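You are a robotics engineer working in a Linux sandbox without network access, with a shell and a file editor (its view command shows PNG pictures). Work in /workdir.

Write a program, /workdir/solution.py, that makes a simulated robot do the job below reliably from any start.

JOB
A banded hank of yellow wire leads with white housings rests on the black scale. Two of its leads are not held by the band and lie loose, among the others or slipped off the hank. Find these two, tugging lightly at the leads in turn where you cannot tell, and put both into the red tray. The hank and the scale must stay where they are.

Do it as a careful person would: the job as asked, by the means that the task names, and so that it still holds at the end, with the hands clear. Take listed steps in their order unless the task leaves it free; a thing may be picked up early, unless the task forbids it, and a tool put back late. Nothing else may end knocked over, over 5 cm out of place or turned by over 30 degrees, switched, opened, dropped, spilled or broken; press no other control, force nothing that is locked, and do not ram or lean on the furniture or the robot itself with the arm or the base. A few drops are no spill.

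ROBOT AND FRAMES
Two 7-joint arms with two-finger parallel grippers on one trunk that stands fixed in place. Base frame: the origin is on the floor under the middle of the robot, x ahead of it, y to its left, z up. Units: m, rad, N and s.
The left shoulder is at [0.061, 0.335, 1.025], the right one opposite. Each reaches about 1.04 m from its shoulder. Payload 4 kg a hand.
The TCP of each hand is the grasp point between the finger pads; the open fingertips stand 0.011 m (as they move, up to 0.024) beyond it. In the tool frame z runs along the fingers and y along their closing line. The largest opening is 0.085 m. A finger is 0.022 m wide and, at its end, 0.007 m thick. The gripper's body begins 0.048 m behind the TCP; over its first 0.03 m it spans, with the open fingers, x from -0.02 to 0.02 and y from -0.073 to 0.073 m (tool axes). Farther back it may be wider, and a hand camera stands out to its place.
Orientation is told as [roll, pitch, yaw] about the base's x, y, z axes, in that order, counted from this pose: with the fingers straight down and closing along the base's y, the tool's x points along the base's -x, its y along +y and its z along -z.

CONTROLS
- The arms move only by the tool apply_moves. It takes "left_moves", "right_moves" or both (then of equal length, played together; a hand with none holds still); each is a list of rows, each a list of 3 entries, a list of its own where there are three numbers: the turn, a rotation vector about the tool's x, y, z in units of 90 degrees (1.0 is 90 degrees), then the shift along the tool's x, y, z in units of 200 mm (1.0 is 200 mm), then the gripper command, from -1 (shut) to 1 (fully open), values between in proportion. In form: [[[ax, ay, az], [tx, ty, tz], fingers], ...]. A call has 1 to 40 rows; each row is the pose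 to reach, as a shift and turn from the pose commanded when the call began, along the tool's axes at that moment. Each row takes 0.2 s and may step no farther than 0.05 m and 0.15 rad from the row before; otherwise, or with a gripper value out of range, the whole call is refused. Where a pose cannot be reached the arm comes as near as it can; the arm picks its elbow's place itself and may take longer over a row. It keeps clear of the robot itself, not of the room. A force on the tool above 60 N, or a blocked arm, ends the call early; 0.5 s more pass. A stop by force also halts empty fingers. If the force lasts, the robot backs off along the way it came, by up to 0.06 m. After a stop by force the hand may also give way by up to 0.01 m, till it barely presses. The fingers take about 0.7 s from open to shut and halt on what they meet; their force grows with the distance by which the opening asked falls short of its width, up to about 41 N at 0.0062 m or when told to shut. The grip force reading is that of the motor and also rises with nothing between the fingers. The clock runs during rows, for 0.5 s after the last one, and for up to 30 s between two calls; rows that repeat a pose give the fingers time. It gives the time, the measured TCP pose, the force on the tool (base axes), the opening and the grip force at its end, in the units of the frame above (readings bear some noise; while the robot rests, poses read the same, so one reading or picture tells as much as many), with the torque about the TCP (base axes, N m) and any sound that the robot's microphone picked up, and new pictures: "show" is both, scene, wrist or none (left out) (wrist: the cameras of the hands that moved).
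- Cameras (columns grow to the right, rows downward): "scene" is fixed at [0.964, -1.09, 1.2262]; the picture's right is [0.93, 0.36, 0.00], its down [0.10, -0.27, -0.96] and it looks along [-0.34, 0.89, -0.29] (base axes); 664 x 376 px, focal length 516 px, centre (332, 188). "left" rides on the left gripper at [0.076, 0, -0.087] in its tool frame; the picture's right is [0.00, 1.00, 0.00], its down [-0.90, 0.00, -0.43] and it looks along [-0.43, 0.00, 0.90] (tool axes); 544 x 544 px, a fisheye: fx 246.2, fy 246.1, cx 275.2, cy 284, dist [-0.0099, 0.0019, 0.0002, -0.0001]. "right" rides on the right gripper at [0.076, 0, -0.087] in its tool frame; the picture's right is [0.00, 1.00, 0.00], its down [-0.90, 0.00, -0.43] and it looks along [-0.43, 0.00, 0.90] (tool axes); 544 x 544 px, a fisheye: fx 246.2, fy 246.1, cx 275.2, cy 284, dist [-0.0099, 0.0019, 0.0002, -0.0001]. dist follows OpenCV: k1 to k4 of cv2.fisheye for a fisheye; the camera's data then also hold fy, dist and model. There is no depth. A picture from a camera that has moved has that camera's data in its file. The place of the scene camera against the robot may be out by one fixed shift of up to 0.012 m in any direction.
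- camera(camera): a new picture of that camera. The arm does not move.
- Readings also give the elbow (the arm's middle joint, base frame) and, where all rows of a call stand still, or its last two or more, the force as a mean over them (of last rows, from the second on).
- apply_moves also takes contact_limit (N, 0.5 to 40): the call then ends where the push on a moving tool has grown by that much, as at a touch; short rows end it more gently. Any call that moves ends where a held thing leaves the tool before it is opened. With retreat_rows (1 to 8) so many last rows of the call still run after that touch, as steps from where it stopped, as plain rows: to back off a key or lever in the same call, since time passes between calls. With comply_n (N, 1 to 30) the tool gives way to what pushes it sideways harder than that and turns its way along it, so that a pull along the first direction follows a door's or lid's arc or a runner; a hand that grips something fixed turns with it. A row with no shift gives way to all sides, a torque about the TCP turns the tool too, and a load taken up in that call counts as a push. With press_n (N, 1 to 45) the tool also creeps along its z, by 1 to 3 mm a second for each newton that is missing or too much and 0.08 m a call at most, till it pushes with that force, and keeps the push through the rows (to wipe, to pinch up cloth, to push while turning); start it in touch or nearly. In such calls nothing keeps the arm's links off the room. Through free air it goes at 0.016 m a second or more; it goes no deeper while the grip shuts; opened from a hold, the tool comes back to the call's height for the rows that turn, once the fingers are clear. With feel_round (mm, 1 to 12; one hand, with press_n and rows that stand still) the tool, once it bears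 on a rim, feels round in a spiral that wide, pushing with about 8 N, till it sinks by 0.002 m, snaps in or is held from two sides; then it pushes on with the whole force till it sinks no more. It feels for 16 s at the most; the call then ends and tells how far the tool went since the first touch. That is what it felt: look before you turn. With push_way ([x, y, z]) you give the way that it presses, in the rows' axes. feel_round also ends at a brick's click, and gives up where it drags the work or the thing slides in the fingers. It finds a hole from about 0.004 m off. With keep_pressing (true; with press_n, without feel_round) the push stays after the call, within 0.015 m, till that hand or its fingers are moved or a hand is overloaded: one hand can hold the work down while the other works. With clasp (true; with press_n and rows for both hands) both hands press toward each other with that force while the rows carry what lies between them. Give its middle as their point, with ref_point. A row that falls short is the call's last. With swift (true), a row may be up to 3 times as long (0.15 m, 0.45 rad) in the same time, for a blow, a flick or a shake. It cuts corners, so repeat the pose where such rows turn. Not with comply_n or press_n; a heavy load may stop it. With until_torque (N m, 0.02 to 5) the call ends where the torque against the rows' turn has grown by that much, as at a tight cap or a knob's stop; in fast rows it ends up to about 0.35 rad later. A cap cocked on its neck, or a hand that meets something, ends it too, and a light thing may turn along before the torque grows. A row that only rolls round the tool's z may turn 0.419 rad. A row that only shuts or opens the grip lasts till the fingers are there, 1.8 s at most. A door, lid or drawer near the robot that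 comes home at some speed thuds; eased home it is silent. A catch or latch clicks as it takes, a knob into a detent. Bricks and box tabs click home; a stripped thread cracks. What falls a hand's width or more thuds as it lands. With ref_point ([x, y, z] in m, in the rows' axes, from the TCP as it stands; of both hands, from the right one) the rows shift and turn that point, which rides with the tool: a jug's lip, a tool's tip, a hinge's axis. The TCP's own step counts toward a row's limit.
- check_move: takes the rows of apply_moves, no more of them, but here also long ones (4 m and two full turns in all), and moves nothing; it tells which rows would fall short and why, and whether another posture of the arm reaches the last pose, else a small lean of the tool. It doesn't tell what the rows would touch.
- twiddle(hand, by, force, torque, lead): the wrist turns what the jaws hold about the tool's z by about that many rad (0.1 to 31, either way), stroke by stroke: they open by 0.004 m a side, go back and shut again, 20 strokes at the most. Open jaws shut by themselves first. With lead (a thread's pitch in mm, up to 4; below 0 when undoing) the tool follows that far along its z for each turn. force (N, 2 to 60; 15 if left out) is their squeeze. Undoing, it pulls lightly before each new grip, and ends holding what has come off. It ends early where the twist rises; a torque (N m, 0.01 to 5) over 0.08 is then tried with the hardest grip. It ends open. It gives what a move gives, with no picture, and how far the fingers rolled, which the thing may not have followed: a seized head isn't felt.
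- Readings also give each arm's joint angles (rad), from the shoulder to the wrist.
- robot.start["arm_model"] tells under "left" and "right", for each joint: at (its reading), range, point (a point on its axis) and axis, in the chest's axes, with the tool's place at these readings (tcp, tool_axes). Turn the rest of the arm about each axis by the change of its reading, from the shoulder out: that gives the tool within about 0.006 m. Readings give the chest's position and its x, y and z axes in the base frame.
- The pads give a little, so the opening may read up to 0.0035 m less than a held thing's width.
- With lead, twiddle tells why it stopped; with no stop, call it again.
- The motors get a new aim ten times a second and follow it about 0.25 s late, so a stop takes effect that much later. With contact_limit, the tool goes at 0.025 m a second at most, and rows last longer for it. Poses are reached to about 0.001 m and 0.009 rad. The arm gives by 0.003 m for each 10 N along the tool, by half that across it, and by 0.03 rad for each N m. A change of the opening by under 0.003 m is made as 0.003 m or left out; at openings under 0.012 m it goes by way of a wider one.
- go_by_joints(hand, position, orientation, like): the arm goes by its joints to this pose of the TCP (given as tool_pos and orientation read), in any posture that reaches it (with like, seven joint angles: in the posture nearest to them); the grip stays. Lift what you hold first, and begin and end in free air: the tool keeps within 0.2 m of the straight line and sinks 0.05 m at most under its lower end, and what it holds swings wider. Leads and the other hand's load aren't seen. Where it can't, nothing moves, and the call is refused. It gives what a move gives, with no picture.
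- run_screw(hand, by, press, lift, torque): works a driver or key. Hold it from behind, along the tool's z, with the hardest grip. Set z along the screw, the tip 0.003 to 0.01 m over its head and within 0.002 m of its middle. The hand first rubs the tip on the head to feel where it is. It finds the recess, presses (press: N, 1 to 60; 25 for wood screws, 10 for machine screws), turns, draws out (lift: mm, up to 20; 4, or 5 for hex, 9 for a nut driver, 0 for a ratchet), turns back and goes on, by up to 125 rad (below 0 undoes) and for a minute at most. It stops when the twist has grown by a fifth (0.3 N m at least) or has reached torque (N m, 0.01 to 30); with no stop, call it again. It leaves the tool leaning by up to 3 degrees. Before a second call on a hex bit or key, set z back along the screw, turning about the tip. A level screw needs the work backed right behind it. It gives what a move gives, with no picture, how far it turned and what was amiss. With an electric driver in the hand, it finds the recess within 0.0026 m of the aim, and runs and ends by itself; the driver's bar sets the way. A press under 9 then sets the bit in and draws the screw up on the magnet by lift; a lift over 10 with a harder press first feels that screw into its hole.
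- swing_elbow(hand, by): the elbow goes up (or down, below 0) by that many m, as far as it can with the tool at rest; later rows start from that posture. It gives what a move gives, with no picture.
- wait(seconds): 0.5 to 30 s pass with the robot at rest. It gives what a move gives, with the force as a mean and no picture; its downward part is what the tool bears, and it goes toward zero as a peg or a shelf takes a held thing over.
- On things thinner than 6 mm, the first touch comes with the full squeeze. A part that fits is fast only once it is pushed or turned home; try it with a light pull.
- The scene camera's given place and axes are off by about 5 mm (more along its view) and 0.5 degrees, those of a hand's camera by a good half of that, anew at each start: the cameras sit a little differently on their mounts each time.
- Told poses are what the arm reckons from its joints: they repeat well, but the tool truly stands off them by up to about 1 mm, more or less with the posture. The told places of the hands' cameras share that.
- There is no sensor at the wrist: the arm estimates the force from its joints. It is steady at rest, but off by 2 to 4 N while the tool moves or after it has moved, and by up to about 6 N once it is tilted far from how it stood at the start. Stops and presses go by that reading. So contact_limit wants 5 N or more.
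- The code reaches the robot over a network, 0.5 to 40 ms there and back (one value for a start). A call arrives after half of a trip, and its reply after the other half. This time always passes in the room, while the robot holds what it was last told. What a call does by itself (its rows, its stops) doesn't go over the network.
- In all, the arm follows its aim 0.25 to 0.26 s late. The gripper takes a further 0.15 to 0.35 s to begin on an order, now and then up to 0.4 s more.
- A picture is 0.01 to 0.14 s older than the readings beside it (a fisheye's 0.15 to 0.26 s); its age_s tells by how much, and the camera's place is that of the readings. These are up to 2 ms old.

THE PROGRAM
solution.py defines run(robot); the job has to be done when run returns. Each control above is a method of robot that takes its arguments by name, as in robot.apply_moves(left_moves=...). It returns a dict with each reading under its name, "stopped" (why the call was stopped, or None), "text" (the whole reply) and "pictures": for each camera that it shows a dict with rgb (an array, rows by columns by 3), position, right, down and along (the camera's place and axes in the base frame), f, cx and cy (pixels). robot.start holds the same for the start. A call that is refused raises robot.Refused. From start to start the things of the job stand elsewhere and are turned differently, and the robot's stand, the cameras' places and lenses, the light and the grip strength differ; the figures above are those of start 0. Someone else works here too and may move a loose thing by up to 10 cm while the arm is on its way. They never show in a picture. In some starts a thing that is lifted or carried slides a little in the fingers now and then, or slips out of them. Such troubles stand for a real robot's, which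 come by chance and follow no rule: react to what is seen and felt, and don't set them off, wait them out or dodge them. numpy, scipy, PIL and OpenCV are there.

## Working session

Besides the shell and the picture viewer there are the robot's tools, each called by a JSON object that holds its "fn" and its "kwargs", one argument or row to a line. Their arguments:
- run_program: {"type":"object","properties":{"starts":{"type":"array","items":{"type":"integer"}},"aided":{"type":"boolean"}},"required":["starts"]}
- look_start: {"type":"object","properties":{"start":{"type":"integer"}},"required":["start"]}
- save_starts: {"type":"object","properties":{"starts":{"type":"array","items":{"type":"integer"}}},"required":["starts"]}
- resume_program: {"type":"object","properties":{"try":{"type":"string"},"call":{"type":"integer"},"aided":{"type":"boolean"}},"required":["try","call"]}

Start 0 reads:
time: 0.0
left_tool_pos: [0.531, 0.1162, 1.025]
left_orientation: [0.0, 0.0, 0.0]
left_ft_force: [0.0, 0.0, 0.0]
left_wrist_torque: [0.0, 0.0, 0.0]
left_opening: 0.0853
left_gripper_force: 0.1
left_joint angles: [0.143, 0.571, -0.511, 1.22, 0.271, 1.419, 2.513]
left_elbow: [0.283, 0.3041, 1.3809]
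right_tool_pos: [0.4532, -0.3003, 1.0339]
right_orientation: [0.0, 0.0, -0.002]
right_ft_force: [0.0, 0.0, 0.0]
right_wrist_torque: [0.0, 0.0, 0.0]
right_opening: 0.0853
right_gripper_force: 0.2
right_joint angles: [-0.799, 0.672, -1.532, 1.614, 0.674, 1.511, 2.372]
right_elbow: [0.2312, -0.522, 1.3576]
chest position: [-0.0, 0.0001, 1.0247]
chest axes: [[1.0, -0.0002, 0.0], [0.0002, 1.0, 0.0], [0.0, 0.0, 1.0]]
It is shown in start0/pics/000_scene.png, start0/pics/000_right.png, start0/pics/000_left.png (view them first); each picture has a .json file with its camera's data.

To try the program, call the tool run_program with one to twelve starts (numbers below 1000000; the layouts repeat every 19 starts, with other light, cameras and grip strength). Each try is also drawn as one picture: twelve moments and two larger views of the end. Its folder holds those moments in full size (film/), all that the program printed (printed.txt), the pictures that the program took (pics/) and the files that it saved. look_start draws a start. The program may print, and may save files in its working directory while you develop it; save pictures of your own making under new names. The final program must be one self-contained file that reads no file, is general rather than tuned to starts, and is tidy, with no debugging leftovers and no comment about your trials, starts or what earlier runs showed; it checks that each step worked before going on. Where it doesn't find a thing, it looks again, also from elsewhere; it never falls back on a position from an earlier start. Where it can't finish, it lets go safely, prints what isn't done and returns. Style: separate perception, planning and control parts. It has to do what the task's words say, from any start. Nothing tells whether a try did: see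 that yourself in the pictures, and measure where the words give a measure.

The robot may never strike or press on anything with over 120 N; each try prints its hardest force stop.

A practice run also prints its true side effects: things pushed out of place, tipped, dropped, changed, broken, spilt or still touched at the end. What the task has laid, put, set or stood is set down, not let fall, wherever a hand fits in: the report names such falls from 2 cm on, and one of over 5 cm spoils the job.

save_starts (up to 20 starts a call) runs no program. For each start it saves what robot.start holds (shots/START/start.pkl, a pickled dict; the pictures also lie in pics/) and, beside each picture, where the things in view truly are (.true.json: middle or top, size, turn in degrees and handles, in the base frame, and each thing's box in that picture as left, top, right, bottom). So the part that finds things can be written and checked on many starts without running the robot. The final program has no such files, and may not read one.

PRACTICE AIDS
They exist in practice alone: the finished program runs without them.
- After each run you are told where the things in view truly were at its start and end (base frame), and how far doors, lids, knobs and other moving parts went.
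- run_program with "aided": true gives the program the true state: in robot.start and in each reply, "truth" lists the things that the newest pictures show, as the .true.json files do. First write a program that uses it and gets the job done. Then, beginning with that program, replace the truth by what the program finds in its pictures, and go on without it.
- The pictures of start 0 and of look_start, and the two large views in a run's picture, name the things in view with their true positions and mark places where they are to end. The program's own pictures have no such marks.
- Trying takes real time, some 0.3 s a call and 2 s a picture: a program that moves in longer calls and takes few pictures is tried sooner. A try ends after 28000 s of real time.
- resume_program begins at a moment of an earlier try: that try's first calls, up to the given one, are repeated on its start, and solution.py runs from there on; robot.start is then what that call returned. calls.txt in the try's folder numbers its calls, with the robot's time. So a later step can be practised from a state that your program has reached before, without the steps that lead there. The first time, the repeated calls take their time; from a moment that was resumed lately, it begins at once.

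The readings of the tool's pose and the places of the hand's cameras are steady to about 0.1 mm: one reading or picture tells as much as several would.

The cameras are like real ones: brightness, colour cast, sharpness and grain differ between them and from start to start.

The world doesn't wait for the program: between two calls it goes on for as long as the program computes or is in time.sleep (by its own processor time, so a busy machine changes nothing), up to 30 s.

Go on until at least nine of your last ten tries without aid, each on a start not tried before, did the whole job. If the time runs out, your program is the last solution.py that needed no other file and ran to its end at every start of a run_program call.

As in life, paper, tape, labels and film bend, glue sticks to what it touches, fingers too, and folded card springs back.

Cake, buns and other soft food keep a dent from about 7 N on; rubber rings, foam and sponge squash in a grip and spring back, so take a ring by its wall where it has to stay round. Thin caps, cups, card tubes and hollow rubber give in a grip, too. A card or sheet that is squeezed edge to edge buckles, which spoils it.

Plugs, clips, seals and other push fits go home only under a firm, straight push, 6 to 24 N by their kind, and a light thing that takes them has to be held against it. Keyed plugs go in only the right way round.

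```bash
cd /workdir; ls -laR . | head -50; cat start0/pics/*.json; nproc; free -g; python3 -c "import cv2,scipy,numpy;print(cv2.__version__,scipy.__version__,numpy.__version__)"; pip list 2>/dev/null
```

```text
.:
total 16
drwxr-xr-x  4 agent agent 4096 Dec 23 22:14 .
drwxr-xr-x 22 root  root  4096 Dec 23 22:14 ..
drwxr-xr-x  2 agent agent 4096 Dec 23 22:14 pics
drwxr-xr-x  3 agent agent 4096 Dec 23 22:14 start0

./pics:
total 8
drwxr-xr-x 2 agent agent 4096 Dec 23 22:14 .
drwxr-xr-x 4 agent agent 4096 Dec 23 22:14 ..

./start0:
total 12
drwxr-xr-x 3 agent agent 4096 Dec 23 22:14 .
drwxr-xr-x 4 agent agent 4096 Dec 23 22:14 ..
drwxr-xr-x 2 agent agent 4096 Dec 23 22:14 pics

./start0/pics:
total 1036
drwxr-xr-x 2 agent agent   4096 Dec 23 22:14 .
drwxr-xr-x 3 agent agent   4096 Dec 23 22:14 ..
-rw-r--r-- 1 agent agent    271 Jan  1  1970 000_left.json
-rw-r--r-- 1 agent agent 326398 Jan  1  1970 000_left.png
-rw-r--r-- 1 agent agent    273 Jan  1  1970 000_right.json
-rw-r--r-- 1 agent agent 351787 Jan  1  1970 000_right.png
-rw-r--r-- 1 agent agent    194 Jan  1  1970 000_scene.json
-rw-r--r-- 1 agent agent 358949 Jan  1  1970 000_scene.png
{"position": [0.454, 0.1153, 1.1131], "right": [-0.0005, 1.0, 0.0013], "down": [0.9022, -0.0002, 0.4312], "along": [0.4312, 0.0014, -0.9022], "f": 246.2, "cx": 275.2, "cy": 284.0, "fy": 246.1, "dist": [-0.0099, 0.0019, 0.0002, -0.0001], "model": "fisheye", "age_s": 0.18}{"position": [0.3777, -0.2994, 1.1195], "right": [0.0012, 1.0, 0.0014], "down": [0.9019, -0.0018, 0.4319], "along": [0.4319, 0.0007, -0.9019], "f": 246.2, "cx": 275.2, "cy": 284.0, "fy": 246.1, "dist": [-0.0099, 0.0019, 0.0002, -0.0001], "model": "fisheye", "age_s": 0.193}{"position": [0.964, -1.09, 1.2262], "right": [0.9345, 0.356, 0.0], "down": [0.1041, -0.2734, -0.9562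], "along": [-0.3404, 0.8936, -0.2926], "f": 516.5, "cx": 332.0, "cy": 188.0, "age_s": 0.111}2
               total        used        free      shared  buff/cache   available
Mem:               3           0           3           0           0           3
Swap:              0           0           0
4.12.0 1.16.1 2.3.5
```

View /workdir/start0/pics/000_scene.png

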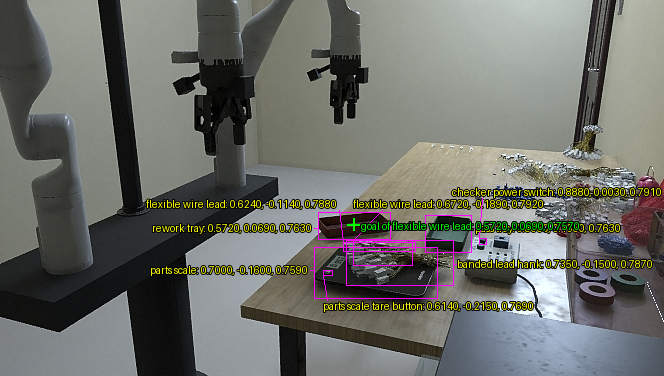

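View /workdir/start0/pics/000_right.png

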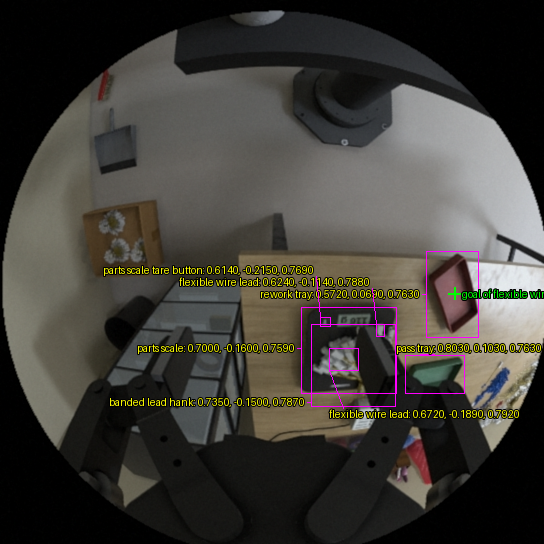

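View /workdir/start0/pics/000_left.png

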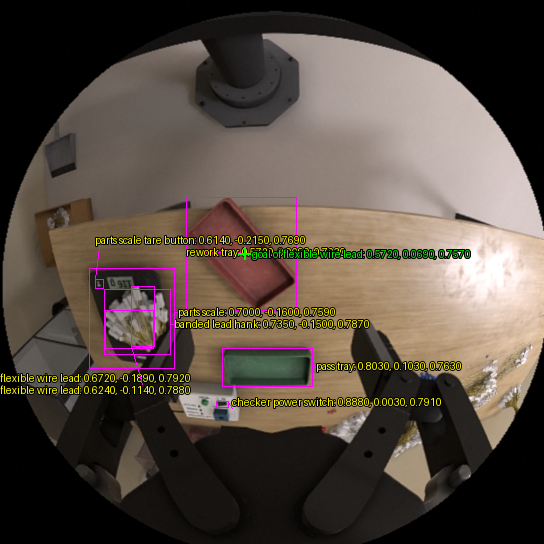

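{"fn": "save_starts", "kwargs": {
  "starts": [0,1,2,3,4,5,6,7,8,9,10,11,12,13,14,15,16,17,18]
}}

```text
shots/0: start.pkl, pics/000_scene.true.json, pics/000_right.true.json, pics/000_left.true.json
shots/1: start.pkl, pics/000_scene.true.json, pics/000_right.true.json, pics/000_left.true.json
shots/2: start.pkl, pics/000_scene.true.json, pics/000_right.true.json, pics/000_left.true.json
shots/3: start.pkl, pics/000_scene.true.json, pics/000_right.true.json, pics/000_left.true.json
shots/4: start.pkl, pics/000_scene.true.json, pics/000_right.true.json, pics/000_left.true.json
shots/5: start.pkl, pics/000_scene.true.json, pics/000_right.true.json, pics/000_left.true.json
shots/6: start.pkl, pics/000_scene.true.json, pics/000_right.true.json, pics/000_left.true.json
shots/7: start.pkl, pics/000_scene.true.json, pics/000_right.true.json, pics/000_left.true.json
shots/8: start.pkl, pics/000_scene.true.json, pics/000_right.true.json, pics/000_left.true.json
shots/9: start.pkl, pics/000_scene.true.json, pics/000_right.true.json, pics/000_left.true.json
shots/10: start.pkl, pics/000_scene.true.json, pics/000_right.true.json, pics/000_left.true.json
shots/11: start.pkl, pics/000_scene.true.json, pics/000_right.true.json, pics/000_left.true.json
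shots/12: start.pkl, pics/000_scene.true.json, pics/000_right.true.json, pics/000_left.true.json
shots/13: start.pkl, pics/000_scene.true.json, pics/000_right.true.json, pics/000_left.true.json
shots/14: start.pkl, pics/000_scene.true.json, pics/000_right.true.json, pics/000_left.true.json
shots/15: start.pkl, pics/000_scene.true.json, pics/000_right.true.json, pics/000_left.true.json
shots/16: start.pkl, pics/000_scene.true.json, pics/000_right.true.json, pics/000_left.true.json
shots/17: start.pkl, pics/000_scene.true.json, pics/000_right.true.json, pics/000_left.true.json
shots/18: start.pkl, pics/000_scene.true.json, pics/000_right.true.json, pics/000_left.true.json
```

```bash
cd /workdir; ls shots/0 shots/0/pics; cat shots/0/pics/000_left.true.json; echo; python3 -c "
import pickle
d=pickle.load(open('shots/0/start.pkl','rb'))
for k,v in d.items():
    if k=='pictures':
        for c,p in v.items(): print(c,{a:(b if a!='rgb' else b.shape) for a,b in p.items()})
    else: print(k,':',v)
"
```

```text
shots/0:
pics
start.pkl

shots/0/pics:
000_left.json
000_left.png
000_left.true.json
000_right.json
000_right.png
000_right.true.json
000_scene.json
000_scene.png
000_scene.true.json
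{"time_s": 0.0, "things": [{"name": "flexible wire lead", "centre": [0.672, -0.189, 0.792], "size": [0.011, 0.008, 0.024], "yaw": -38.0, "tilt": 87, "foot_top_z": [0.787, 0.797], "box": [105, 310, 153, 348]}, {"name": "rework tray", "centre": [0.572, 0.069, 0.763], "size": [0.166, 0.085, 0.026], "yaw": -142.0, "tilt": 0, "foot_top_z": [0.75, 0.776], "box": [186, 197, 296, 310]}, {"name": "flexible wire lead", "centre": [0.624, -0.114, 0.788], "size": [0.011, 0.008, 0.024], "yaw": -87.0, "tilt": 88, "foot_top_z": [0.784, 0.793], "box": [131, 286, 154, 346]}, {"name": "banded lead hank", "centre": [0.735, -0.15, 0.787], "size": [0.156, 0.219, 0.038], "yaw": -90.0, "tilt": 0, "foot_top_z": [0.768, 0.806], "box": [104, 289, 170, 354]}, {"name": "parts scale", "centre": [0.7, -0.16, 0.759], "size": [0.17, 0.22, 0.018], "yaw": -90.0, "tilt": 0, "foot_top_z": [0.75, 0.768], "box": [89, 268, 174, 368]}, {"name": "parts scale tare button", "centre": [0.614, -0.215, 0.769], "handles": [[0.614, -0.215, 0.771]], "moves": "slides", "axis": [0.0, 0.0, -1.0], "now": -0.0, "shut_open": [0.0, 0.002], "box": [95, 279, 103, 288]}, {"name": "pass tray", "centre": [0.803, 0.103, 0.763], "size": [0.166, 0.085, 0.026], "yaw": -90.0, "tilt": 0, "foot_top_z": [0.75, 0.776], "box": [222, 348, 312, 386]}, {"name": "checker power switch", "centre": [0.888, 0.003, 0.791], "moves": "turns", "axis": [1.0, 0.0, 0.0], "pivot": [0.888, 0.003, 0.79], "now": -12.0, "shut_open": [-12.0, 12.0], "box": [216, 401, 228, 407]}]}
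stopped : None
text : time: 0.0
left_tool_pos: [0.531, 0.1162, 1.025]
left_orientation: [0.0, 0.0, 0.0]
left_ft_force: [0.0, 0.0, 0.0]
left_wrist_torque: [0.0, 0.0, 0.0]
left_opening: 0.0853
left_gripper_force: 0.1
left_joint angles: [0.143, 0.571, -0.511, 1.22, 0.271, 1.419, 2.513]
left_elbow: [0.283, 0.3041, 1.3809]
right_tool_pos: [0.4532, -0.3003, 1.0339]
right_orientation: [0.0, 0.0, -0.002]
right_ft_force: [0.0, 0.0, 0.0]
right_wrist_torque: [0.0, 0.0, 0.0]
right_opening: 0.0853
right_gripper_force: 0.2
right_joint angles: [-0.799, 0.672, -1.532, 1.614, 0.674, 1.511, 2.372]
right_elbow: [0.2312, -0.522, 1.3576]
chest position: [-0.0, 0.0001, 1.0247]
chest axes: [[1.0, -0.0002, 0.0], [0.0002, 1.0, 0.0], [0.0, 0.0, 1.0]]
time : 0.0
left_tool_pos : [0.531, 0.1162, 1.025]
left_orientation : [0.0, 0.0, 0.0]
left_ft_force : [0.0, 0.0, 0.0]
left_wrist_torque : [0.0, 0.0, 0.0]
left_opening : 0.0853
left_gripper_force : 0.1
left_joint angles : [0.143, 0.571, -0.511, 1.22, 0.271, 1.419, 2.513]
left_elbow : [0.283, 0.3041, 1.3809]
right_tool_pos : [0.4532, -0.3003, 1.0339]
right_orientation : [0.0, 0.0, -0.002]
right_ft_force : [0.0, 0.0, 0.0]
right_wrist_torque : [0.0, 0.0, 0.0]
right_opening : 0.0853
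right_gripper_force : 0.2
right_joint angles : [-0.799, 0.672, -1.532, 1.614, 0.674, 1.511, 2.372]
right_elbow : [0.2312, -0.522, 1.3576]
chest position : [-0.0, 0.0001, 1.0247]
chest axes : [[1.0, -0.0002, 0.0], [0.0002, 1.0, 0.0], [0.0, 0.0, 1.0]]
scene {'position': array([ 0.964 , -1.09  ,  1.2262]), 'right': array([0.9345, 0.356 , 0.    ]), 'down': array([ 0.1041, -0.2734, -0.9562]), 'along': array([-0.3404,  0.8936, -0.2926]), 'f': 516.5, 'cx': 332.0, 'cy': 188.0, 'age_s': 0.111, 'rgb': (376, 664, 3)}
right {'position': array([ 0.3777, -0.2994,  1.1195]), 'right': array([0.0012, 1.    , 0.0014]), 'down': array([ 0.9019, -0.0018,  0.4319]), 'along': array([ 4.319e-01,  7.000e-04, -9.019e-01]), 'f': 246.2, 'cx': 275.2, 'cy': 284.0, 'fy': 246.1, 'dist': array([-0.0099,  0.0019,  0.0002, -0.0001]), 'model': 'fisheye', 'age_s': 0.193, 'rgb': (544, 544, 3)}
left {'position': array([0.454 , 0.1153, 1.1131]), 'right': array([-5.0e-04,  1.0e+00,  1.3e-03]), 'down': array([ 9.022e-01, -2.000e-04,  4.312e-01]), 'along': array([ 0.4312,  0.0014, -0.9022]), 'f': 246.2, 'cx': 275.2, 'cy': 284.0, 'fy': 246.1, 'dist': array([-0.0099,  0.0019,  0.0002, -0.0001]), 'model': 'fisheye', 'age_s': 0.18, 'rgb': (544, 544, 3)}
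arm_model : {'left': {'at': [0.14364, 0.5702, -0.51138, 1.21929, 0.2707, 1.41843, 2.5138], 'range': [[-3.05433, 3.05433], [-2.19911, 2.19911], [-3.05433, 3.05433], [0.03491, 2.53073], [-3.05433, 3.05433], [-2.04204, 2.04204], [-3.05433, 3.05433]], 'point': [[0.06, 0.33, -0.1284], [0.0608, 0.3353, 0.0], [0.1741, 0.3254, 0.1771], [0.2831, 0.304, 0.3559], [0.4465, 0.178, 0.3258], [0.5312, 0.1164, 0.3097], [0.531, 0.1164, 0.1422]], 'axis': [[0.0, 0.0, -1.0], [0.1431, 0.9897, 0.0], [0.5343, -0.0772, 0.8418], [0.5325, 0.8042, -0.2642], [0.8003, -0.5799, -0.1522], [0.5868, 0.8098, 0.0001], [-0.0003, 0.0004, -1.0]], 'slides': [False, False, False, False, False, False, False], 'tcp': [0.531, 0.1164, 0.0002], 'tool_axes': [[-1.0, -0.0007, 0.0003], [-0.0007, 1.0, 0.0004], [-0.0003, 0.0004, -1.0]]}, 'right': {'at': [-0.79971, 0.67213, -1.5317, 1.6153, 0.67317, 1.51076, 2.37225], 'range': [[-3.05433, 3.05433], [-2.19911, 2.19911], [-3.05433, 3.05433], [0.03491, 2.53073], [-3.05433, 3.05433], [-2.04204, 2.04204], [-3.05433, 3.05433]], 'point': [[0.06, -0.33, -0.1284], [0.0561, -0.3337, 0.0], [0.1429, -0.4321, 0.1646], [0.2309, -0.5223, 0.3332], [0.3772, -0.374, 0.3249], [0.4531, -0.3004, 0.3186], [0.4532, -0.3002, 0.1512]], 'axis': [[0.0, 0.0, 1.0], [0.7171, 0.6969, 0.0], [-0.434, 0.4465, -0.7825], [-0.5169, 0.5879, 0.6222], [-0.7178, -0.6937, 0.059], [-0.6949, 0.7191, -0.0002], [-0.0009, -0.0006, 1.0]], 'slides': [False, False, False, False, False, False, False], 'tcp': [0.4533, -0.3001, 0.0091], 'tool_axes': [[-1.0, 0.001, -0.0009], [0.001, 1.0, 0.0006], [0.0009, 0.0006, -1.0]]}}
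```

```bash
cd /workdir; cat > tab.py <<'E'
import json,pickle
for s in range(19):
    th={}
    L=[]
    for c in ['scene','left','right']:
        for t in json.load(open(f'shots/{s}/pics/000_{c}.true.json'))['things']:
            if t['name'].startswith('flex'):
                k=(tuple(t['centre']),t['yaw'],t['tilt'])
                if k not in L: L.append(k)
            else: th[t['name']]=t
    d=pickle.load(open(f'shots/{s}/start.pkl','rb'))
    print(s,'scale',th['parts scale']['centre'],th['parts scale']['yaw'],'hank',th['banded lead hank']['centre'],th['banded lead hank']['size'],th['banded lead hank']['yaw'],'tray',th['rework tray']['centre'],th['rework tray']['yaw'], 'green',th['pass tray']['centre'])
    print('    ',L,d['left_tool_pos'],d['right_tool_pos'],d['chest position'], set(th)-{'parts scale','banded lead hank','rework tray','pass tray','parts scale tare button','checker power switch'})
E
python3 tab.py
python3 -c "
from PIL import Image
W=Image.new('RGB',(4*480,5*300))
for s in range(19):
    im=Image.open(f'shots/{s}/pics/000_scene.png').crop((260,130,580,330)).resize((480,300),Image.LANCZOS)
    W.paste(im,((s%4)*480,(s//4)*300))
W.save('pics/m.png')
"
```

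```text
0 scale [0.7, -0.16, 0.759] -90.0 hank [0.735, -0.15, 0.787] [0.156, 0.219, 0.038] -90.0 tray [0.572, 0.069, 0.763] -142.0 green [0.803, 0.103, 0.763]
     [((0.672, -0.189, 0.792), -38.0, 87), ((0.624, -0.114, 0.788), -87.0, 88)] [0.531, 0.1162, 1.025] [0.4532, -0.3003, 1.0339] [-0.0, 0.0001, 1.0247] set()Traceback (most recent call last):
  File "/workdir/tab.py", line 12, in <module>
    print(s,'scale',th['parts scale']['centre'],th['parts scale']['yaw'],'hank',th['banded lead hank']['centre'],th['banded lead hank']['size'],th['banded lead hank']['yaw'],'tray',th['rework tray']['centre'],th['rework tray']['yaw'], 'green',th['pass tray']['centre'])
                                                                                                                                                                                                                                                   ~~^^^^^^^^^^^^^
KeyError: 'pass tray'
```

View /workdir/pics/m.png

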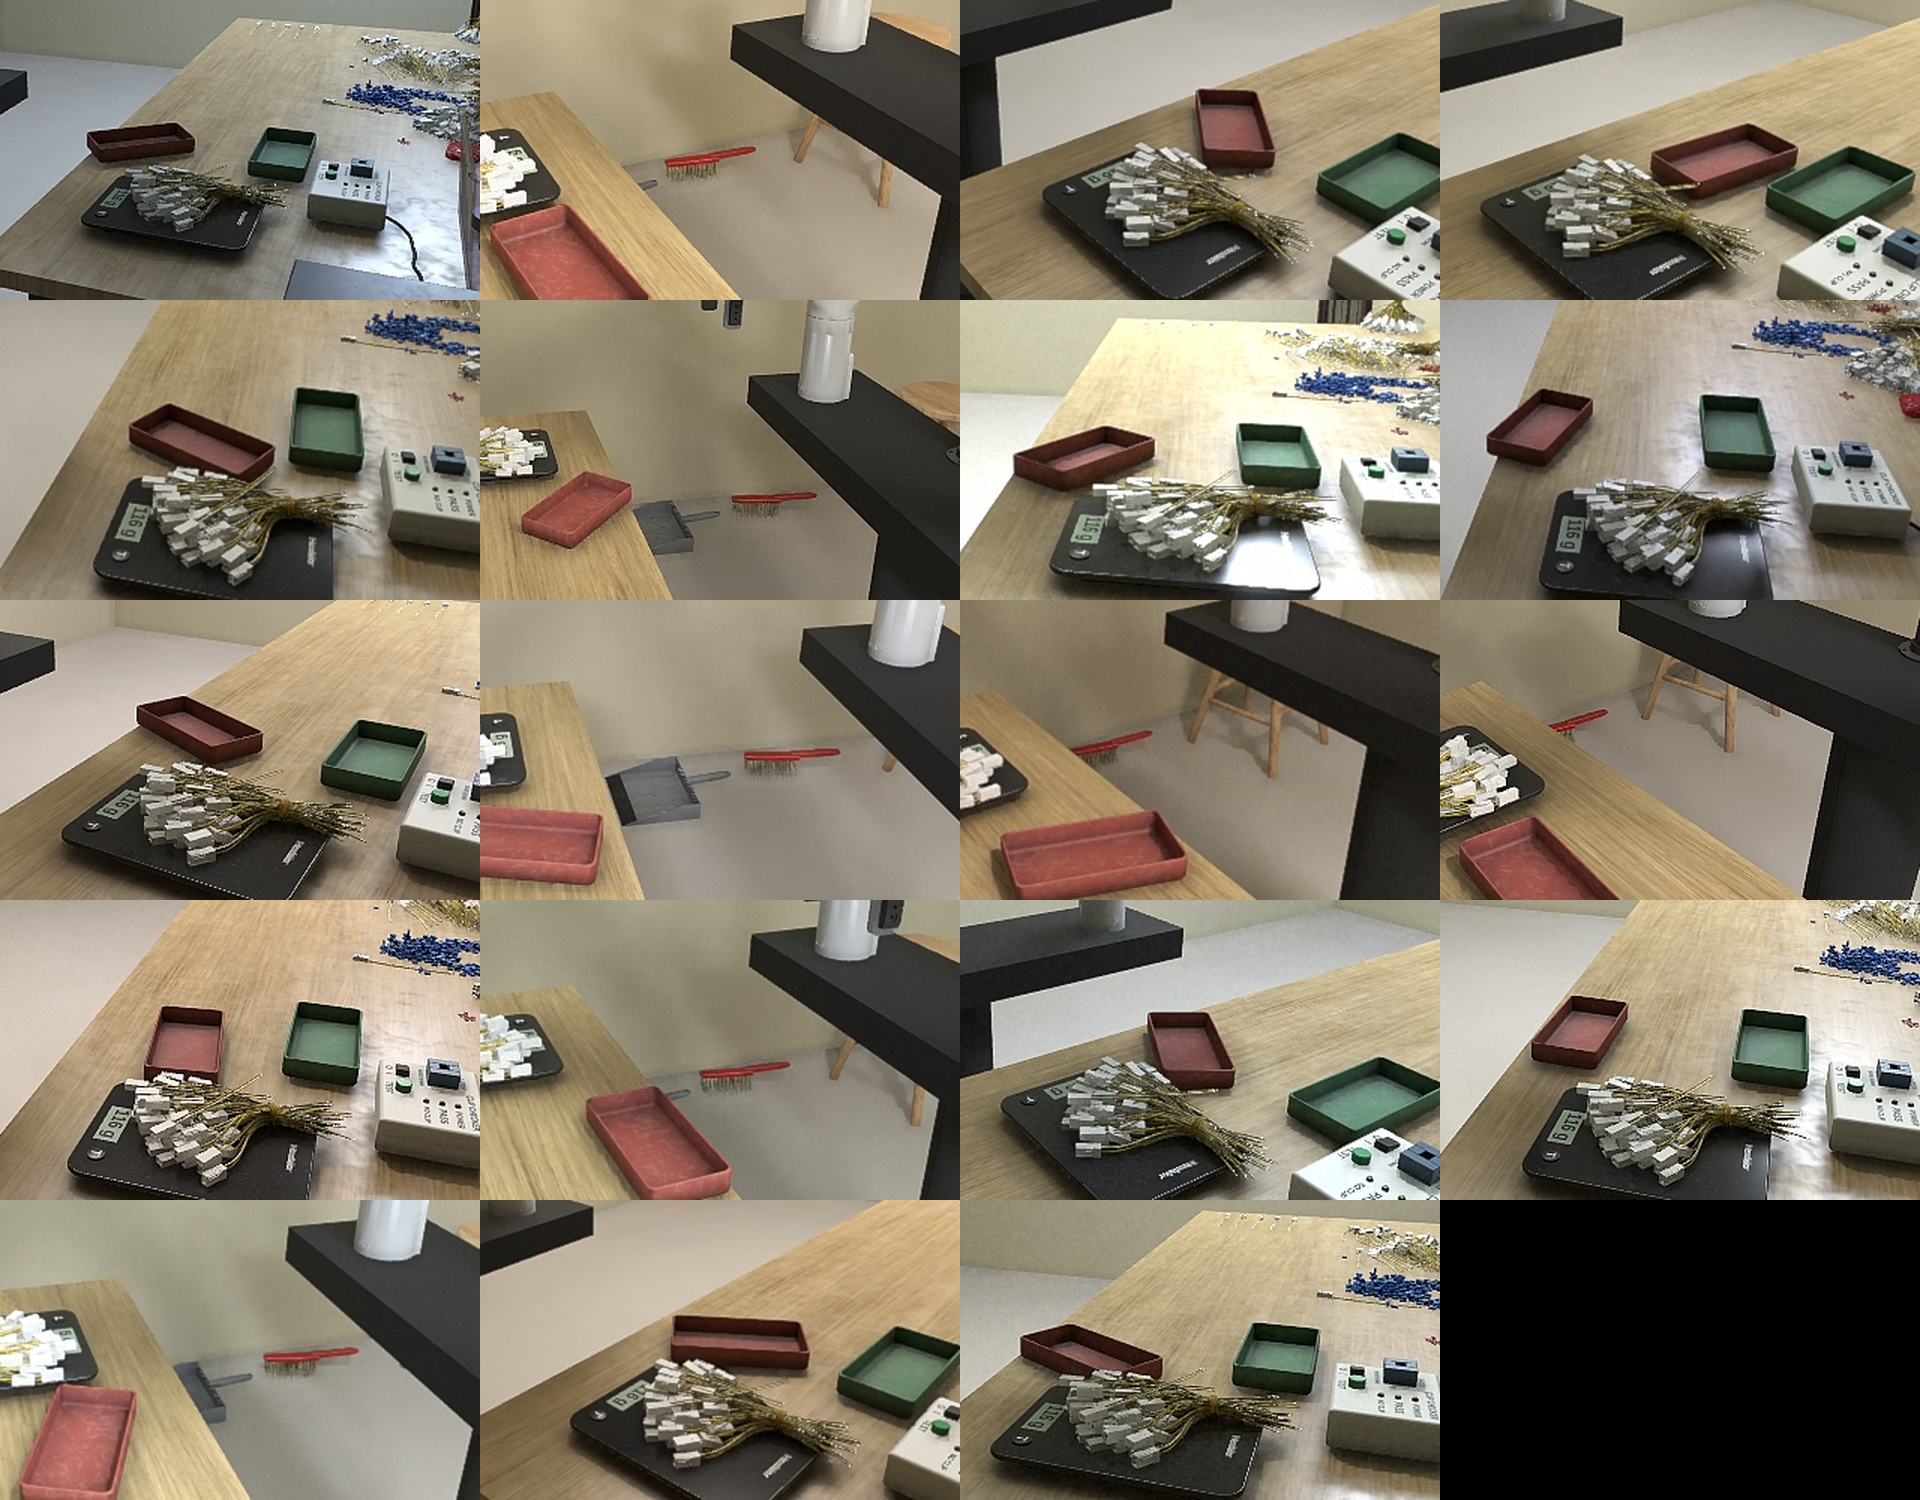

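```bash
cd /workdir; sed -i "s/'green',th\['pass tray'\]\['centre'\]/'green',th.get('pass tray',{}).get('centre')/" tab.py; python3 tab.py; python3 -c "
import pickle
for s in range(19):
    d=pickle.load(open(f'shots/{s}/start.pkl','rb'))
    p=d['pictures']
    print(s,p['scene']['position'],p['scene']['f'],p['scene']['rgb'].shape,p['left']['f'],p['left']['cx'],p['left']['cy'],p['left']['rgb'].shape,p['left'].get('model'),p['right']['f'],p['right']['cx'],p['left']['position']-d['left_tool_pos'],p['left']['along'],d['left_orientation'],d['right_orientation'])
"
```

```text
0 scale [0.7, -0.16, 0.759] -90.0 hank [0.735, -0.15, 0.787] [0.156, 0.219, 0.038] -90.0 tray [0.572, 0.069, 0.763] -142.0 green [0.803, 0.103, 0.763]
     [((0.672, -0.189, 0.792), -38.0, 87), ((0.624, -0.114, 0.788), -87.0, 88)] [0.531, 0.1162, 1.025] [0.4532, -0.3003, 1.0339] [-0.0, 0.0001, 1.0247] set()
1 scale [0.75, -0.11, 0.759] -90.0 hank [0.785, -0.1, 0.787] [0.156, 0.219, 0.038] -90.0 tray [0.684, 0.087, 0.763] 95.0 green None
     [((0.722, -0.139, 0.792), -38.0, 87), ((0.674, -0.064, 0.788), -87.0, 88)] [0.437, 0.144, 1.0583] [0.5598, -0.3209, 0.9977] [-0.0001, -0.0001, 1.0248] set()
2 scale [0.8, -0.16, 0.759] -90.0 hank [0.835, -0.15, 0.787] [0.156, 0.219, 0.038] -90.0 tray [0.714, 0.046, 0.763] -41.0 green None
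     [((0.772, -0.189, 0.792), -38.0, 87), ((0.724, -0.114, 0.788), -87.0, 88)] [0.5145, 0.1745, 1.0222] [0.4783, -0.3309, 1.0005] [-0.0, 0.0002, 1.0248] set()
3 scale [0.75, -0.11, 0.759] -90.0 hank [0.785, -0.1, 0.787] [0.156, 0.219, 0.038] -90.0 tray [0.73, 0.103, 0.763] -96.0 green None
     [((0.722, -0.139, 0.792), -38.0, 87), ((0.674, -0.064, 0.788), -87.0, 88)] [0.5021, 0.2085, 1.0438] [0.4136, -0.2015, 1.0766] [-0.0002, -0.0003, 1.0248] set()
4 scale [0.8, -0.11, 0.759] -90.0 hank [0.835, -0.1, 0.787] [0.156, 0.219, 0.038] -90.0 tray [0.754, 0.068, 0.763] 153.0 green None
     [((0.772, -0.139, 0.792), -38.0, 87), ((0.724, -0.064, 0.788), -87.0, 88)] [0.499, 0.2162, 1.0084] [0.4988, -0.2164, 1.0536] [-0.0002, 0.0, 1.0248] set()
5 scale [0.75, -0.11, 0.759] -90.0 hank [0.785, -0.1, 0.787] [0.156, 0.219, 0.038] -90.0 tray [0.629, 0.082, 0.763] -132.0 green None
     [((0.722, -0.139, 0.792), -38.0, 87), ((0.674, -0.064, 0.788), -87.0, 88)] [0.4465, 0.1087, 1.05] [0.4239, -0.1786, 1.0973] [-0.0, -0.0002, 1.0249] set()
6 scale [0.75, -0.11, 0.759] -90.0 hank [0.785, -0.1, 0.787] [0.156, 0.219, 0.038] -90.0 tray [0.631, 0.105, 0.763] -124.0 green None
     [((0.722, -0.139, 0.792), -38.0, 87), ((0.674, -0.064, 0.788), -87.0, 88)] [0.4926, 0.2298, 1.0303] [0.4673, -0.2777, 1.0395] [0.0002, -0.0, 1.0248] set()
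7 scale [0.75, -0.06, 0.759] -90.0 hank [0.785, -0.05, 0.787] [0.156, 0.219, 0.038] -90.0 tray [0.598, 0.183, 0.763] -107.0 green None
     [((0.722, -0.089, 0.792), -38.0, 87), ((0.674, -0.014, 0.788), -87.0, 88)] [0.4767, 0.262, 1.0569] [0.4302, -0.1623, 1.0564] [0.0001, -0.0001, 1.0247] set()
8 scale [0.75, -0.11, 0.759] -90.0 hank [0.785, -0.1, 0.787] [0.156, 0.219, 0.038] -90.0 tray [0.634, 0.129, 0.763] -27.0 green [0.853, 0.153, 0.763]
     [((0.722, -0.139, 0.792), -38.0, 87), ((0.674, -0.064, 0.788), -87.0, 88)] [0.5071, 0.1964, 1.0061] [0.4904, -0.2342, 1.0463] [-0.0, -0.0001, 1.0249] set()
9 scale [0.8, -0.11, 0.759] -90.0 hank [0.835, -0.099, 0.787] [0.156, 0.219, 0.038] -90.0 tray [0.711, 0.078, 0.763] 163.0 green None
     [((0.772, -0.138, 0.792), -38.0, 87), ((0.724, -0.064, 0.788), -87.0, 88)] [0.4263, 0.1735, 1.0895] [0.4953, -0.225, 1.0209] [0.0, -0.0, 1.0248] set()
10 scale [0.8, -0.11, 0.759] -90.0 hank [0.835, -0.1, 0.787] [0.156, 0.219, 0.038] -90.0 tray [0.703, 0.11, 0.763] 164.0 green None
     [((0.772, -0.139, 0.792), -38.0, 87), ((0.724, -0.064, 0.788), -87.0, 88)] [0.4274, 0.1687, 1.0775] [0.5041, -0.2035, 1.0164] [0.0, -0.0, 1.025] set()
11 scale [0.75, -0.11, 0.759] -90.0 hank [0.785, -0.1, 0.787] [0.156, 0.219, 0.038] -90.0 tray [0.74, 0.093, 0.763] 85.0 green None
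     [((0.722, -0.139, 0.792), -38.0, 87), ((0.674, -0.064, 0.788), -87.0, 88)] [0.5094, 0.1894, 1.0481] [0.48, -0.2551, 1.0393] [-0.0001, -0.0001, 1.0246] set()
12 scale [0.75, -0.16, 0.759] -90.0 hank [0.785, -0.15, 0.787] [0.156, 0.219, 0.038] -90.0 tray [0.693, 0.036, 0.763] -82.0 green None
     [((0.722, -0.189, 0.792), -38.0, 87), ((0.674, -0.114, 0.788), -87.0, 88)] [0.4459, 0.1115, 1.088] [0.4665, -0.2794, 1.0206] [-0.0001, -0.0001, 1.0249] set()
13 scale [0.75, -0.11, 0.759] -90.0 hank [0.785, -0.1, 0.787] [0.156, 0.219, 0.038] -90.0 tray [0.6, 0.137, 0.763] -87.0 green None
     [((0.722, -0.139, 0.792), -38.0, 87), ((0.674, -0.064, 0.788), -87.0, 88)] [0.4874, 0.2392, 1.0263] [0.5027, -0.2063, 1.0388] [-0.0001, -0.0, 1.0249] set()
14 scale [0.7, -0.11, 0.759] -90.0 hank [0.735, -0.1, 0.787] [0.156, 0.219, 0.038] -90.0 tray [0.603, 0.072, 0.763] -33.0 green [0.803, 0.153, 0.763]
     [((0.672, -0.139, 0.792), -38.0, 87), ((0.624, -0.064, 0.788), -87.0, 88)] [0.4942, 0.2258, 1.0418] [0.4931, -0.2293, 1.0165] [-0.0, -0.0001, 1.0247] set()
15 scale [0.75, -0.11, 0.759] -90.0 hank [0.785, -0.1, 0.787] [0.156, 0.219, 0.038] -90.0 tray [0.615, 0.128, 0.763] -92.0 green [0.853, 0.153, 0.763]
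     [((0.722, -0.139, 0.792), -38.0, 87), ((0.674, -0.064, 0.788), -87.0, 88)] [0.5122, 0.1799, 0.9943] [0.479, -0.2568, 1.0242] [0.0002, 0.0001, 1.025] set()
16 scale [0.7, -0.11, 0.759] -90.0 hank [0.735, -0.1, 0.787] [0.156, 0.219, 0.038] -90.0 tray [0.634, 0.086, 0.763] -112.0 green None
     [((0.672, -0.139, 0.792), -38.0, 87), ((0.624, -0.064, 0.788), -87.0, 88)] [0.4173, 0.1934, 1.0772] [0.5068, -0.1962, 1.0508] [0.0001, 0.0, 1.0248] set()
17 scale [0.8, -0.06, 0.759] -90.0 hank [0.835, -0.049, 0.787] [0.156, 0.219, 0.038] -90.0 tray [0.726, 0.13, 0.763] -144.0 green None
     [((0.772, -0.088, 0.792), -38.0, 87), ((0.724, -0.014, 0.788), -87.0, 88)] [0.5077, 0.1934, 1.0094] [0.4311, -0.1598, 1.0702] [-0.0, -0.0001, 1.0248] set()
18 scale [0.7, -0.11, 0.759] -90.0 hank [0.735, -0.1, 0.787] [0.156, 0.219, 0.038] -90.0 tray [0.594, 0.072, 0.763] -30.0 green [0.803, 0.153, 0.763]
     [((0.672, -0.139, 0.792), -38.0, 87), ((0.624, -0.064, 0.788), -87.0, 88)] [0.5016, 0.2082, 1.0523] [0.4997, -0.2156, 1.0573] [0.0001, 0.0001, 1.0248] set()
0 [ 0.964  -1.09    1.2262] 516.5 (376, 664, 3) 246.2 275.2 284.0 (544, 544, 3) fisheye 246.2 275.2 [-0.077  -0.0009  0.0881] [ 0.4312  0.0014 -0.9022] [0.0, 0.0, 0.0] [0.0, 0.0, -0.002]
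1 [0.8911 0.615  1.1947] 516.5 (376, 664, 3) 246.2 275.2 284.0 (544, 544, 3) fisheye 246.2 275.2 [-0.0768 -0.0009  0.0877] [ 4.316e-01  6.000e-04 -9.021e-01] [-0.002, -0.002, 0.0] [0.0, 0.0, 0.0]
2 [ 1.2328 -0.5824  1.2136] 465.5 (376, 664, 3) 246.2 275.2 284.0 (544, 544, 3) fisheye 246.2 275.2 [-0.0761  0.0012  0.0874] [ 0.4314 -0.0031 -0.9021] [0.0, 0.0, 0.0] [0.0, -0.002, 0.0]
3 [ 1.1939 -0.515   1.1602] 468.5 (376, 664, 3) 246.2 275.2 284.0 (544, 544, 3) fisheye 246.2 275.2 [-0.0758  0.0006  0.0878] [ 4.296e-01 -7.000e-04 -9.031e-01] [0.0, 0.0, 0.0] [0.0, 0.0, -0.002]
4 [ 0.8549 -0.6892  1.223 ] 474.3 (376, 664, 3) 246.2 275.2 284.0 (544, 544, 3) fisheye 246.2 275.2 [-0.0765 -0.0012  0.0876] [ 0.4309 -0.001  -0.9024] [-0.002, -0.002, 0.0] [0.0, -0.002, 0.0]
5 [0.7889 1.0297 1.3069] 516.5 (376, 664, 3) 246.2 275.2 284.0 (544, 544, 3) fisheye 246.2 275.2 [-0.0769  0.      0.0875] [ 4.296e-01 -2.000e-04 -9.030e-01] [0.0, 0.0, -0.002] [0.002, -0.002, 0.0]
6 [ 0.7559 -0.7624  1.0671] 516.5 (376, 664, 3) 246.2 275.2 284.0 (544, 544, 3) fisheye 246.2 275.2 [-0.0769 -0.0005  0.0875] [ 4.312e-01 -9.000e-04 -9.022e-01] [-0.002, 0.0, 0.0] [0.002, -0.002, 0.0]
7 [ 0.7234 -0.6666  1.2289] 490.1 (376, 664, 3) 246.2 275.2 284.0 (544, 544, 3) fisheye 246.2 275.2 [-0.0756  0.      0.0876] [ 4.318e-01 -5.000e-04 -9.019e-01] [-0.002, -0.002, 0.002] [0.0, 0.0, -0.004]
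8 [ 0.9991 -0.6649  1.1095] 477.1 (376, 664, 3) 246.2 275.2 284.0 (544, 544, 3) fisheye 246.2 275.2 [-0.0773 -0.0003  0.0877] [ 0.4324 -0.0016 -0.9017] [0.0, -0.002, -0.002] [0.0, -0.002, -0.002]
9 [0.7416 0.7022 1.2532] 516.5 (376, 664, 3) 246.2 275.2 284.0 (544, 544, 3) fisheye 246.2 275.2 [-0.0766  0.001   0.0882] [ 0.4305  0.0012 -0.9026] [0.0, 0.0, 0.002] [0.0, -0.002, 0.0]
10 [1.0383 0.6192 1.2289] 516.5 (376, 664, 3) 246.2 275.2 284.0 (544, 544, 3) fisheye 246.2 275.2 [-0.0766  0.001   0.0876] [ 0.4296  0.0011 -0.903 ] [0.0, 0.002, 0.0] [0.0, -0.002, 0.0]
11 [1.0438 0.5262 1.233 ] 516.5 (376, 664, 3) 246.2 275.2 284.0 (544, 544, 3) fisheye 246.2 275.2 [-0.0759  0.0003  0.0879] [ 0.4306 -0.001  -0.9025] [0.0, 0.0, 0.0] [0.0, -0.002, 0.0]
12 [ 0.8544 -0.7652  1.1986] 490.1 (376, 664, 3) 246.2 275.2 284.0 (544, 544, 3) fisheye 246.2 275.2 [-0.0773  0.0004  0.0879] [ 4.310e-01  7.000e-04 -9.024e-01] [0.0, 0.0, 0.0] [0.0, -0.002, -0.002]
13 [0.8536 0.7264 1.1992] 516.5 (376, 664, 3) 246.2 275.2 284.0 (544, 544, 3) fisheye 246.2 275.2 [-0.0771  0.0007  0.0875] [ 4.298e-01 -5.000e-04 -9.030e-01] [0.0, 0.0, 0.0] [-0.002, -0.005, 0.002]
14 [ 1.1625 -0.4676  1.1585] 454.3 (376, 664, 3) 246.2 275.2 284.0 (544, 544, 3) fisheye 246.2 275.2 [-0.0754  0.0003  0.0879] [ 0.43    0.     -0.9029] [0.0, 0.0, 0.0] [0.0, -0.001, -0.002]
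15 [ 0.8387 -0.7249  1.1728] 491.0 (376, 664, 3) 246.2 275.2 284.0 (544, 544, 3) fisheye 246.2 275.2 [-0.0768  0.0004  0.0878] [ 0.4296 -0.0038 -0.903 ] [-0.002, 0.0, -0.002] [0.0, -0.002, 0.0]
16 [0.7368 0.6862 1.2234] 516.5 (376, 664, 3) 246.2 275.2 284.0 (544, 544, 3) fisheye 246.2 275.2 [-0.0766  0.0009  0.0879] [ 0.432   0.0027 -0.9019] [0.002, -0.002, 0.0] [0.0, 0.0, 0.0]
17 [ 1.129  -0.5648  1.1885] 462.8 (376, 664, 3) 246.2 275.2 284.0 (544, 544, 3) fisheye 246.2 275.2 [-0.077   0.0003  0.088 ] [ 0.4284  0.0027 -0.9036] [0.002, 0.002, 0.0] [0.0, 0.0, 0.0]
18 [ 0.8694 -0.7052  1.0726] 505.5 (376, 664, 3) 246.2 275.2 284.0 (544, 544, 3) fisheye 246.2 275.2 [-7.57e-02 -1.00e-04  8.78e-02] [ 0.4319 -0.0012 -0.902 ] [0.0, -0.002, -0.002] [-0.002, -0.004, 0.0]
```

```bash
cd /workdir; mkdir -p dev; cat > dev/motion.py <<'E'
import numpy as np, pickle
from scipy.spatial.transform import Rotation as Rot
DOWN = np.diag([-1.0, 1.0, -1.0])
def frame(rpy): return Rot.from_euler('xyz', rpy).as_matrix() @ DOWN
class Arm:
    def __init__(s, robot, hand):
        s.robot, s.hand = robot, hand
        s.last = robot.start
        s.p = np.array(robot.start[hand+'_tool_pos'], float)
        s.R = frame(robot.start[hand+'_orientation'])
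        s.g = float(np.clip(robot.start[hand+'_opening']/0.085*2-1,-1,1))
    def go(s, p=None, R=None, g=None, step=0.04, turn=0.12, hold=0, **kw):
        p = s.p if p is None else np.array(p, float); R = s.R if R is None else R
        g = s.g if g is None else g
        rv = Rot.from_matrix(s.R.T @ R).as_rotvec(); d = s.R.T @ (p - s.p)
        n = max(1, int(np.ceil(max(np.linalg.norm(d)/step, np.linalg.norm(rv)/turn))))
        if n+hold > 40:
            s.go(s.p+(p-s.p)/2, s.R@Rot.from_rotvec(rv/2).as_matrix(), g, step, turn, **kw)
            return s.go(p,R,g,step,turn,hold,**kw)
        rows = [[list(rv*k/n/(np.pi/2)), list(d*k/n/0.2), g] for k in list(range(1, n+1))+[n]*hold]
        r = s.robot.apply_moves(**{s.hand+'_moves': rows}, **kw)
        s.p, s.R, s.g, s.last = p, R, g, r
        if r['stopped']:
            print('stopped', r['stopped'])
            s.p = np.array(r[s.hand+'_tool_pos']); s.R = frame(r[s.hand+'_orientation'])
        return r
CAM=np.array([0.076,0,-0.087])
E
cat dev/motion.py > solution.py; cat >> solution.py <<'E'
def run(robot):
    T={t['name']:t for t in robot.start['truth']}
    print(robot.start['truth'])
    c=np.array(T['parts scale']['centre']); c[2]=0
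    a=Arm(robot,'right')
    out=[]
    def shot(cam,rpy):
        R=frame(rpy); p=c+cam-R@CAM
        r=a.go(p,R,hold=1)
        print(p,r['right_tool_pos'],r['right_orientation'],r['right_joint angles'],r['time'])
        q=robot.camera(camera='right')
        out.append((q['pictures']['right'],q.get('truth')))
    shot([0,0,1.05],[0,0,0])
    shot([0,0,1.0],[0,0.44,0])
    shot([0,0,0.93],[0,0,0])
    shot([-0.04,0,0.92],[0,0,0])
    shot([-0.04,0.04,0.92],[0,0,0])
    shot([-0.04,-0.04,0.92],[0,0,0])
    shot([0.04,0.04,0.92],[0,0,0])
    shot([0.04,-0.04,0.92],[0,0,0])
    shot([0.08,0,0.92],[0,0,0])
    shot([-0.04,0,0.89],[0,-0.35,0])
    shot([0.0,0,0.89],[0,-0.35,0])
    pickle.dump(out,open('views.pkl','wb'))
    print(a.last['text'])
E
```

```text
(no output)
```

{"fn": "run_program", "kwargs": {
  "starts": [0],
  "aided": true
}}

```text
start 0: the program ran to its end; ended at 17 s after 22 calls; force stops 0; side effects: none; picture: runs/002_start0/film.png
truly, at the start (base frame, m): flexible wire lead middle [0.672, -0.189, 0.792], turned -38.0 degrees; rework tray middle [0.572, 0.069, 0.763], turned -142.0 degrees; flexible wire lead middle [0.624, -0.114, 0.788], turned -87.0 degrees; banded lead hank middle [0.735, -0.15, 0.787], turned -90.0 degrees; parts scale middle [0.7, -0.16, 0.759], turned -90.0 degrees; parts scale tare button middle [0.614, -0.215, 0.769], slid to -0.0 (shut 0.0, open 0.002); pass tray middle [0.803, 0.103, 0.763], turned -90.0 degrees; checker power switch middle [0.888, 0.003, 0.791], turned to -12.0 degrees (shut -12.0, open 12.0)
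truly, at the end (base frame, m): flexible wire lead middle [0.672, -0.189, 0.792], turned -38.0 degrees; rework tray middle [0.572, 0.069, 0.763], turned -142.0 degrees; flexible wire lead middle [0.624, -0.114, 0.788], turned -87.0 degrees; banded lead hank middle [0.735, -0.15, 0.787], turned -90.0 degrees; parts scale middle [0.7, -0.16, 0.759], turned -90.0 degrees; checker test key middle [0.888, -0.035, 0.794], slid to -0.0 (shut 0.0, open 0.003); clip checker middle [0.915, -0.035, 0.778], turned -90.0 degrees; checker power switch middle [0.888, 0.003, 0.791], turned to -12.0 degrees (shut -12.0, open 12.0); parts scale tare button middle [0.614, -0.215, 0.769], slid to -0.0 (shut 0.0, open 0.002); pass tray middle [0.803, 0.103, 0.763], turned -90.0 degrees; insulating tape roll middle [1.105, -0.107, 0.763], turned -90.0 degrees; checker cord middle [1.102, -0.255, 0.76]; smoky storage box middle [1.135, -0.115, 0.825], turned -90.0 degrees; insulating tape roll middle [1.1, -0.04, 0.763], turned -90.0 degrees; insulating tape roll middle [1.165, -0.035, 0.763], turned -90.0 degrees
truly, parts that move: parts scale tare button slides from 0 (shut) to 2 (open) mm: -0 at the start, -0 to -0 on the way, -0 at the end; checker power switch turns from -12 (shut) to 12 (open) degrees: -12 at the start, -12 to -12 on the way, -12 at the end; checker test key slides from 0 (shut) to 3 (open) mm: -0 at the start, -0 to -0 on the way, -0 at the end
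0.803, 0.103, 0.763], 'size': [0.166, 0.085, 0.026], 'yaw': -90.0, 'tilt': 0, 'foot_top_z': [0.75, 0.776]}, {'name': 'checker power switch', 'centre': [0.888, 0.003, 0.791], 'moves': 'turns', 'axis': [1.0, 0.0, 0.0], 'pivot': [0.888, 0.003, 0.79], 'now': -12.0, 'shut_open': [-12.0, 12.0]}]
[ 0.776 -0.16   0.963] [0.7327, -0.1776, 0.9715] [0.002, -0.002, 0.0] [0.222, 1.225, -1.04, 0.019, 1.033, 1.904, 2.901] 2.9
[ 0.73170439 -0.16        0.88891521] [0.7294, -0.1781, 0.9681] [0.002, 0.011, 0.0] [0.206, 1.222, -1.045, 0.058, 1.025, 1.901, 2.88] 3.7
[ 0.776 -0.16   0.843] [0.7887, -0.1779, 0.9448] [0.002, -0.429, 0.002] [-0.11, 1.04, -1.04, 0.956, 1.124, 1.173, 2.403] 5.5
[ 0.736 -0.16   0.833] [0.757, -0.1778, 0.9191] [0.002, -0.431, 0.002] [-0.166, 1.012, -1.038, 1.159, 1.168, 1.089, 2.267] 6.6
[ 0.736 -0.12   0.833] [0.7569, -0.1378, 0.9191] [0.002, -0.429, 0.002] [-0.075, 1.025, -1.016, 1.1, 1.164, 1.117, 2.238] 7.8
[ 0.736 -0.2    0.833] [0.7567, -0.2183, 0.919] [0.003, -0.431, 0.002] [-0.255, 1.0, -1.052, 1.203, 1.159, 1.061, 2.313] 9.1
[ 0.816 -0.12   0.833] [0.8298, -0.1377, 0.9523] [0.002, -0.429, 0.002] [0.072, 1.14, -1.012, 0.597, 1.117, 1.283, 2.548] 10.6
[ 0.816 -0.2    0.833] [0.8293, -0.218, 0.9523] [0.003, -0.431, 0.002] [-0.112, 1.108, -1.068, 0.747, 1.124, 1.234, 2.583] 12.1
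[ 0.856 -0.16   0.833] [0.8659, -0.1777, 0.9689] [0.002, -0.429, 0.002] [0.138, 1.22, -1.037, 0.232, 1.117, 1.391, 2.806] 13.4
[ 0.76122444 -0.16        0.83433481] [0.7792, -0.1778, 0.9311] [0.0, -0.78, -0.002] [-0.084, 0.826, -0.672, 1.496, 1.522, 0.614, 1.714] 15.8
[ 0.80122444 -0.16        0.83433481] [0.8157, -0.1778, 0.9471] [0.0, -0.778, -0.002] [-0.084, 0.881, -0.71, 1.332, 1.4, 0.66, 1.916] 17.0
time: 17.0
left_tool_pos: [0.531, 0.1163, 1.0251]
left_orientation: [0.0, 0.0, 0.0]
left_ft_force: [0.1, 1.7, -1.5]
left_wrist_torque: [-0.25, 0.06, 0.23]
left_opening: 0.0853
left_gripper_force: 0.0
left_joint angles: [0.143, 0.571, -0.511, 1.22, 0.271, 1.419, 2.513]
left_elbow: [0.283, 0.3041, 1.3809]
right_tool_pos: [0.8157, -0.1778, 0.9471]
right_orientation: [0.0, -0.778, -0.002]
right_ft_force: [-1.3, 0.7, 2.7]
right_wrist_torque: [-0.36, 0.17, 0.06]
right_opening: 0.0853
right_gripper_force: 0.1
right_joint angles: [-0.084, 0.881, -0.71, 1.332, 1.4, 0.66, 1.916]
right_elbow: [0.38, -0.3639, 1.2961]
right joints allow a turn about the tool's z of: [6.283, -1.047]
chest position: [-0.0, 0.0001, 1.0247]
chest axes: [[1.0, 0.0, 0.0], [0.0, 1.0, 0.0], [0.0, 0.0, 1.0]]
```

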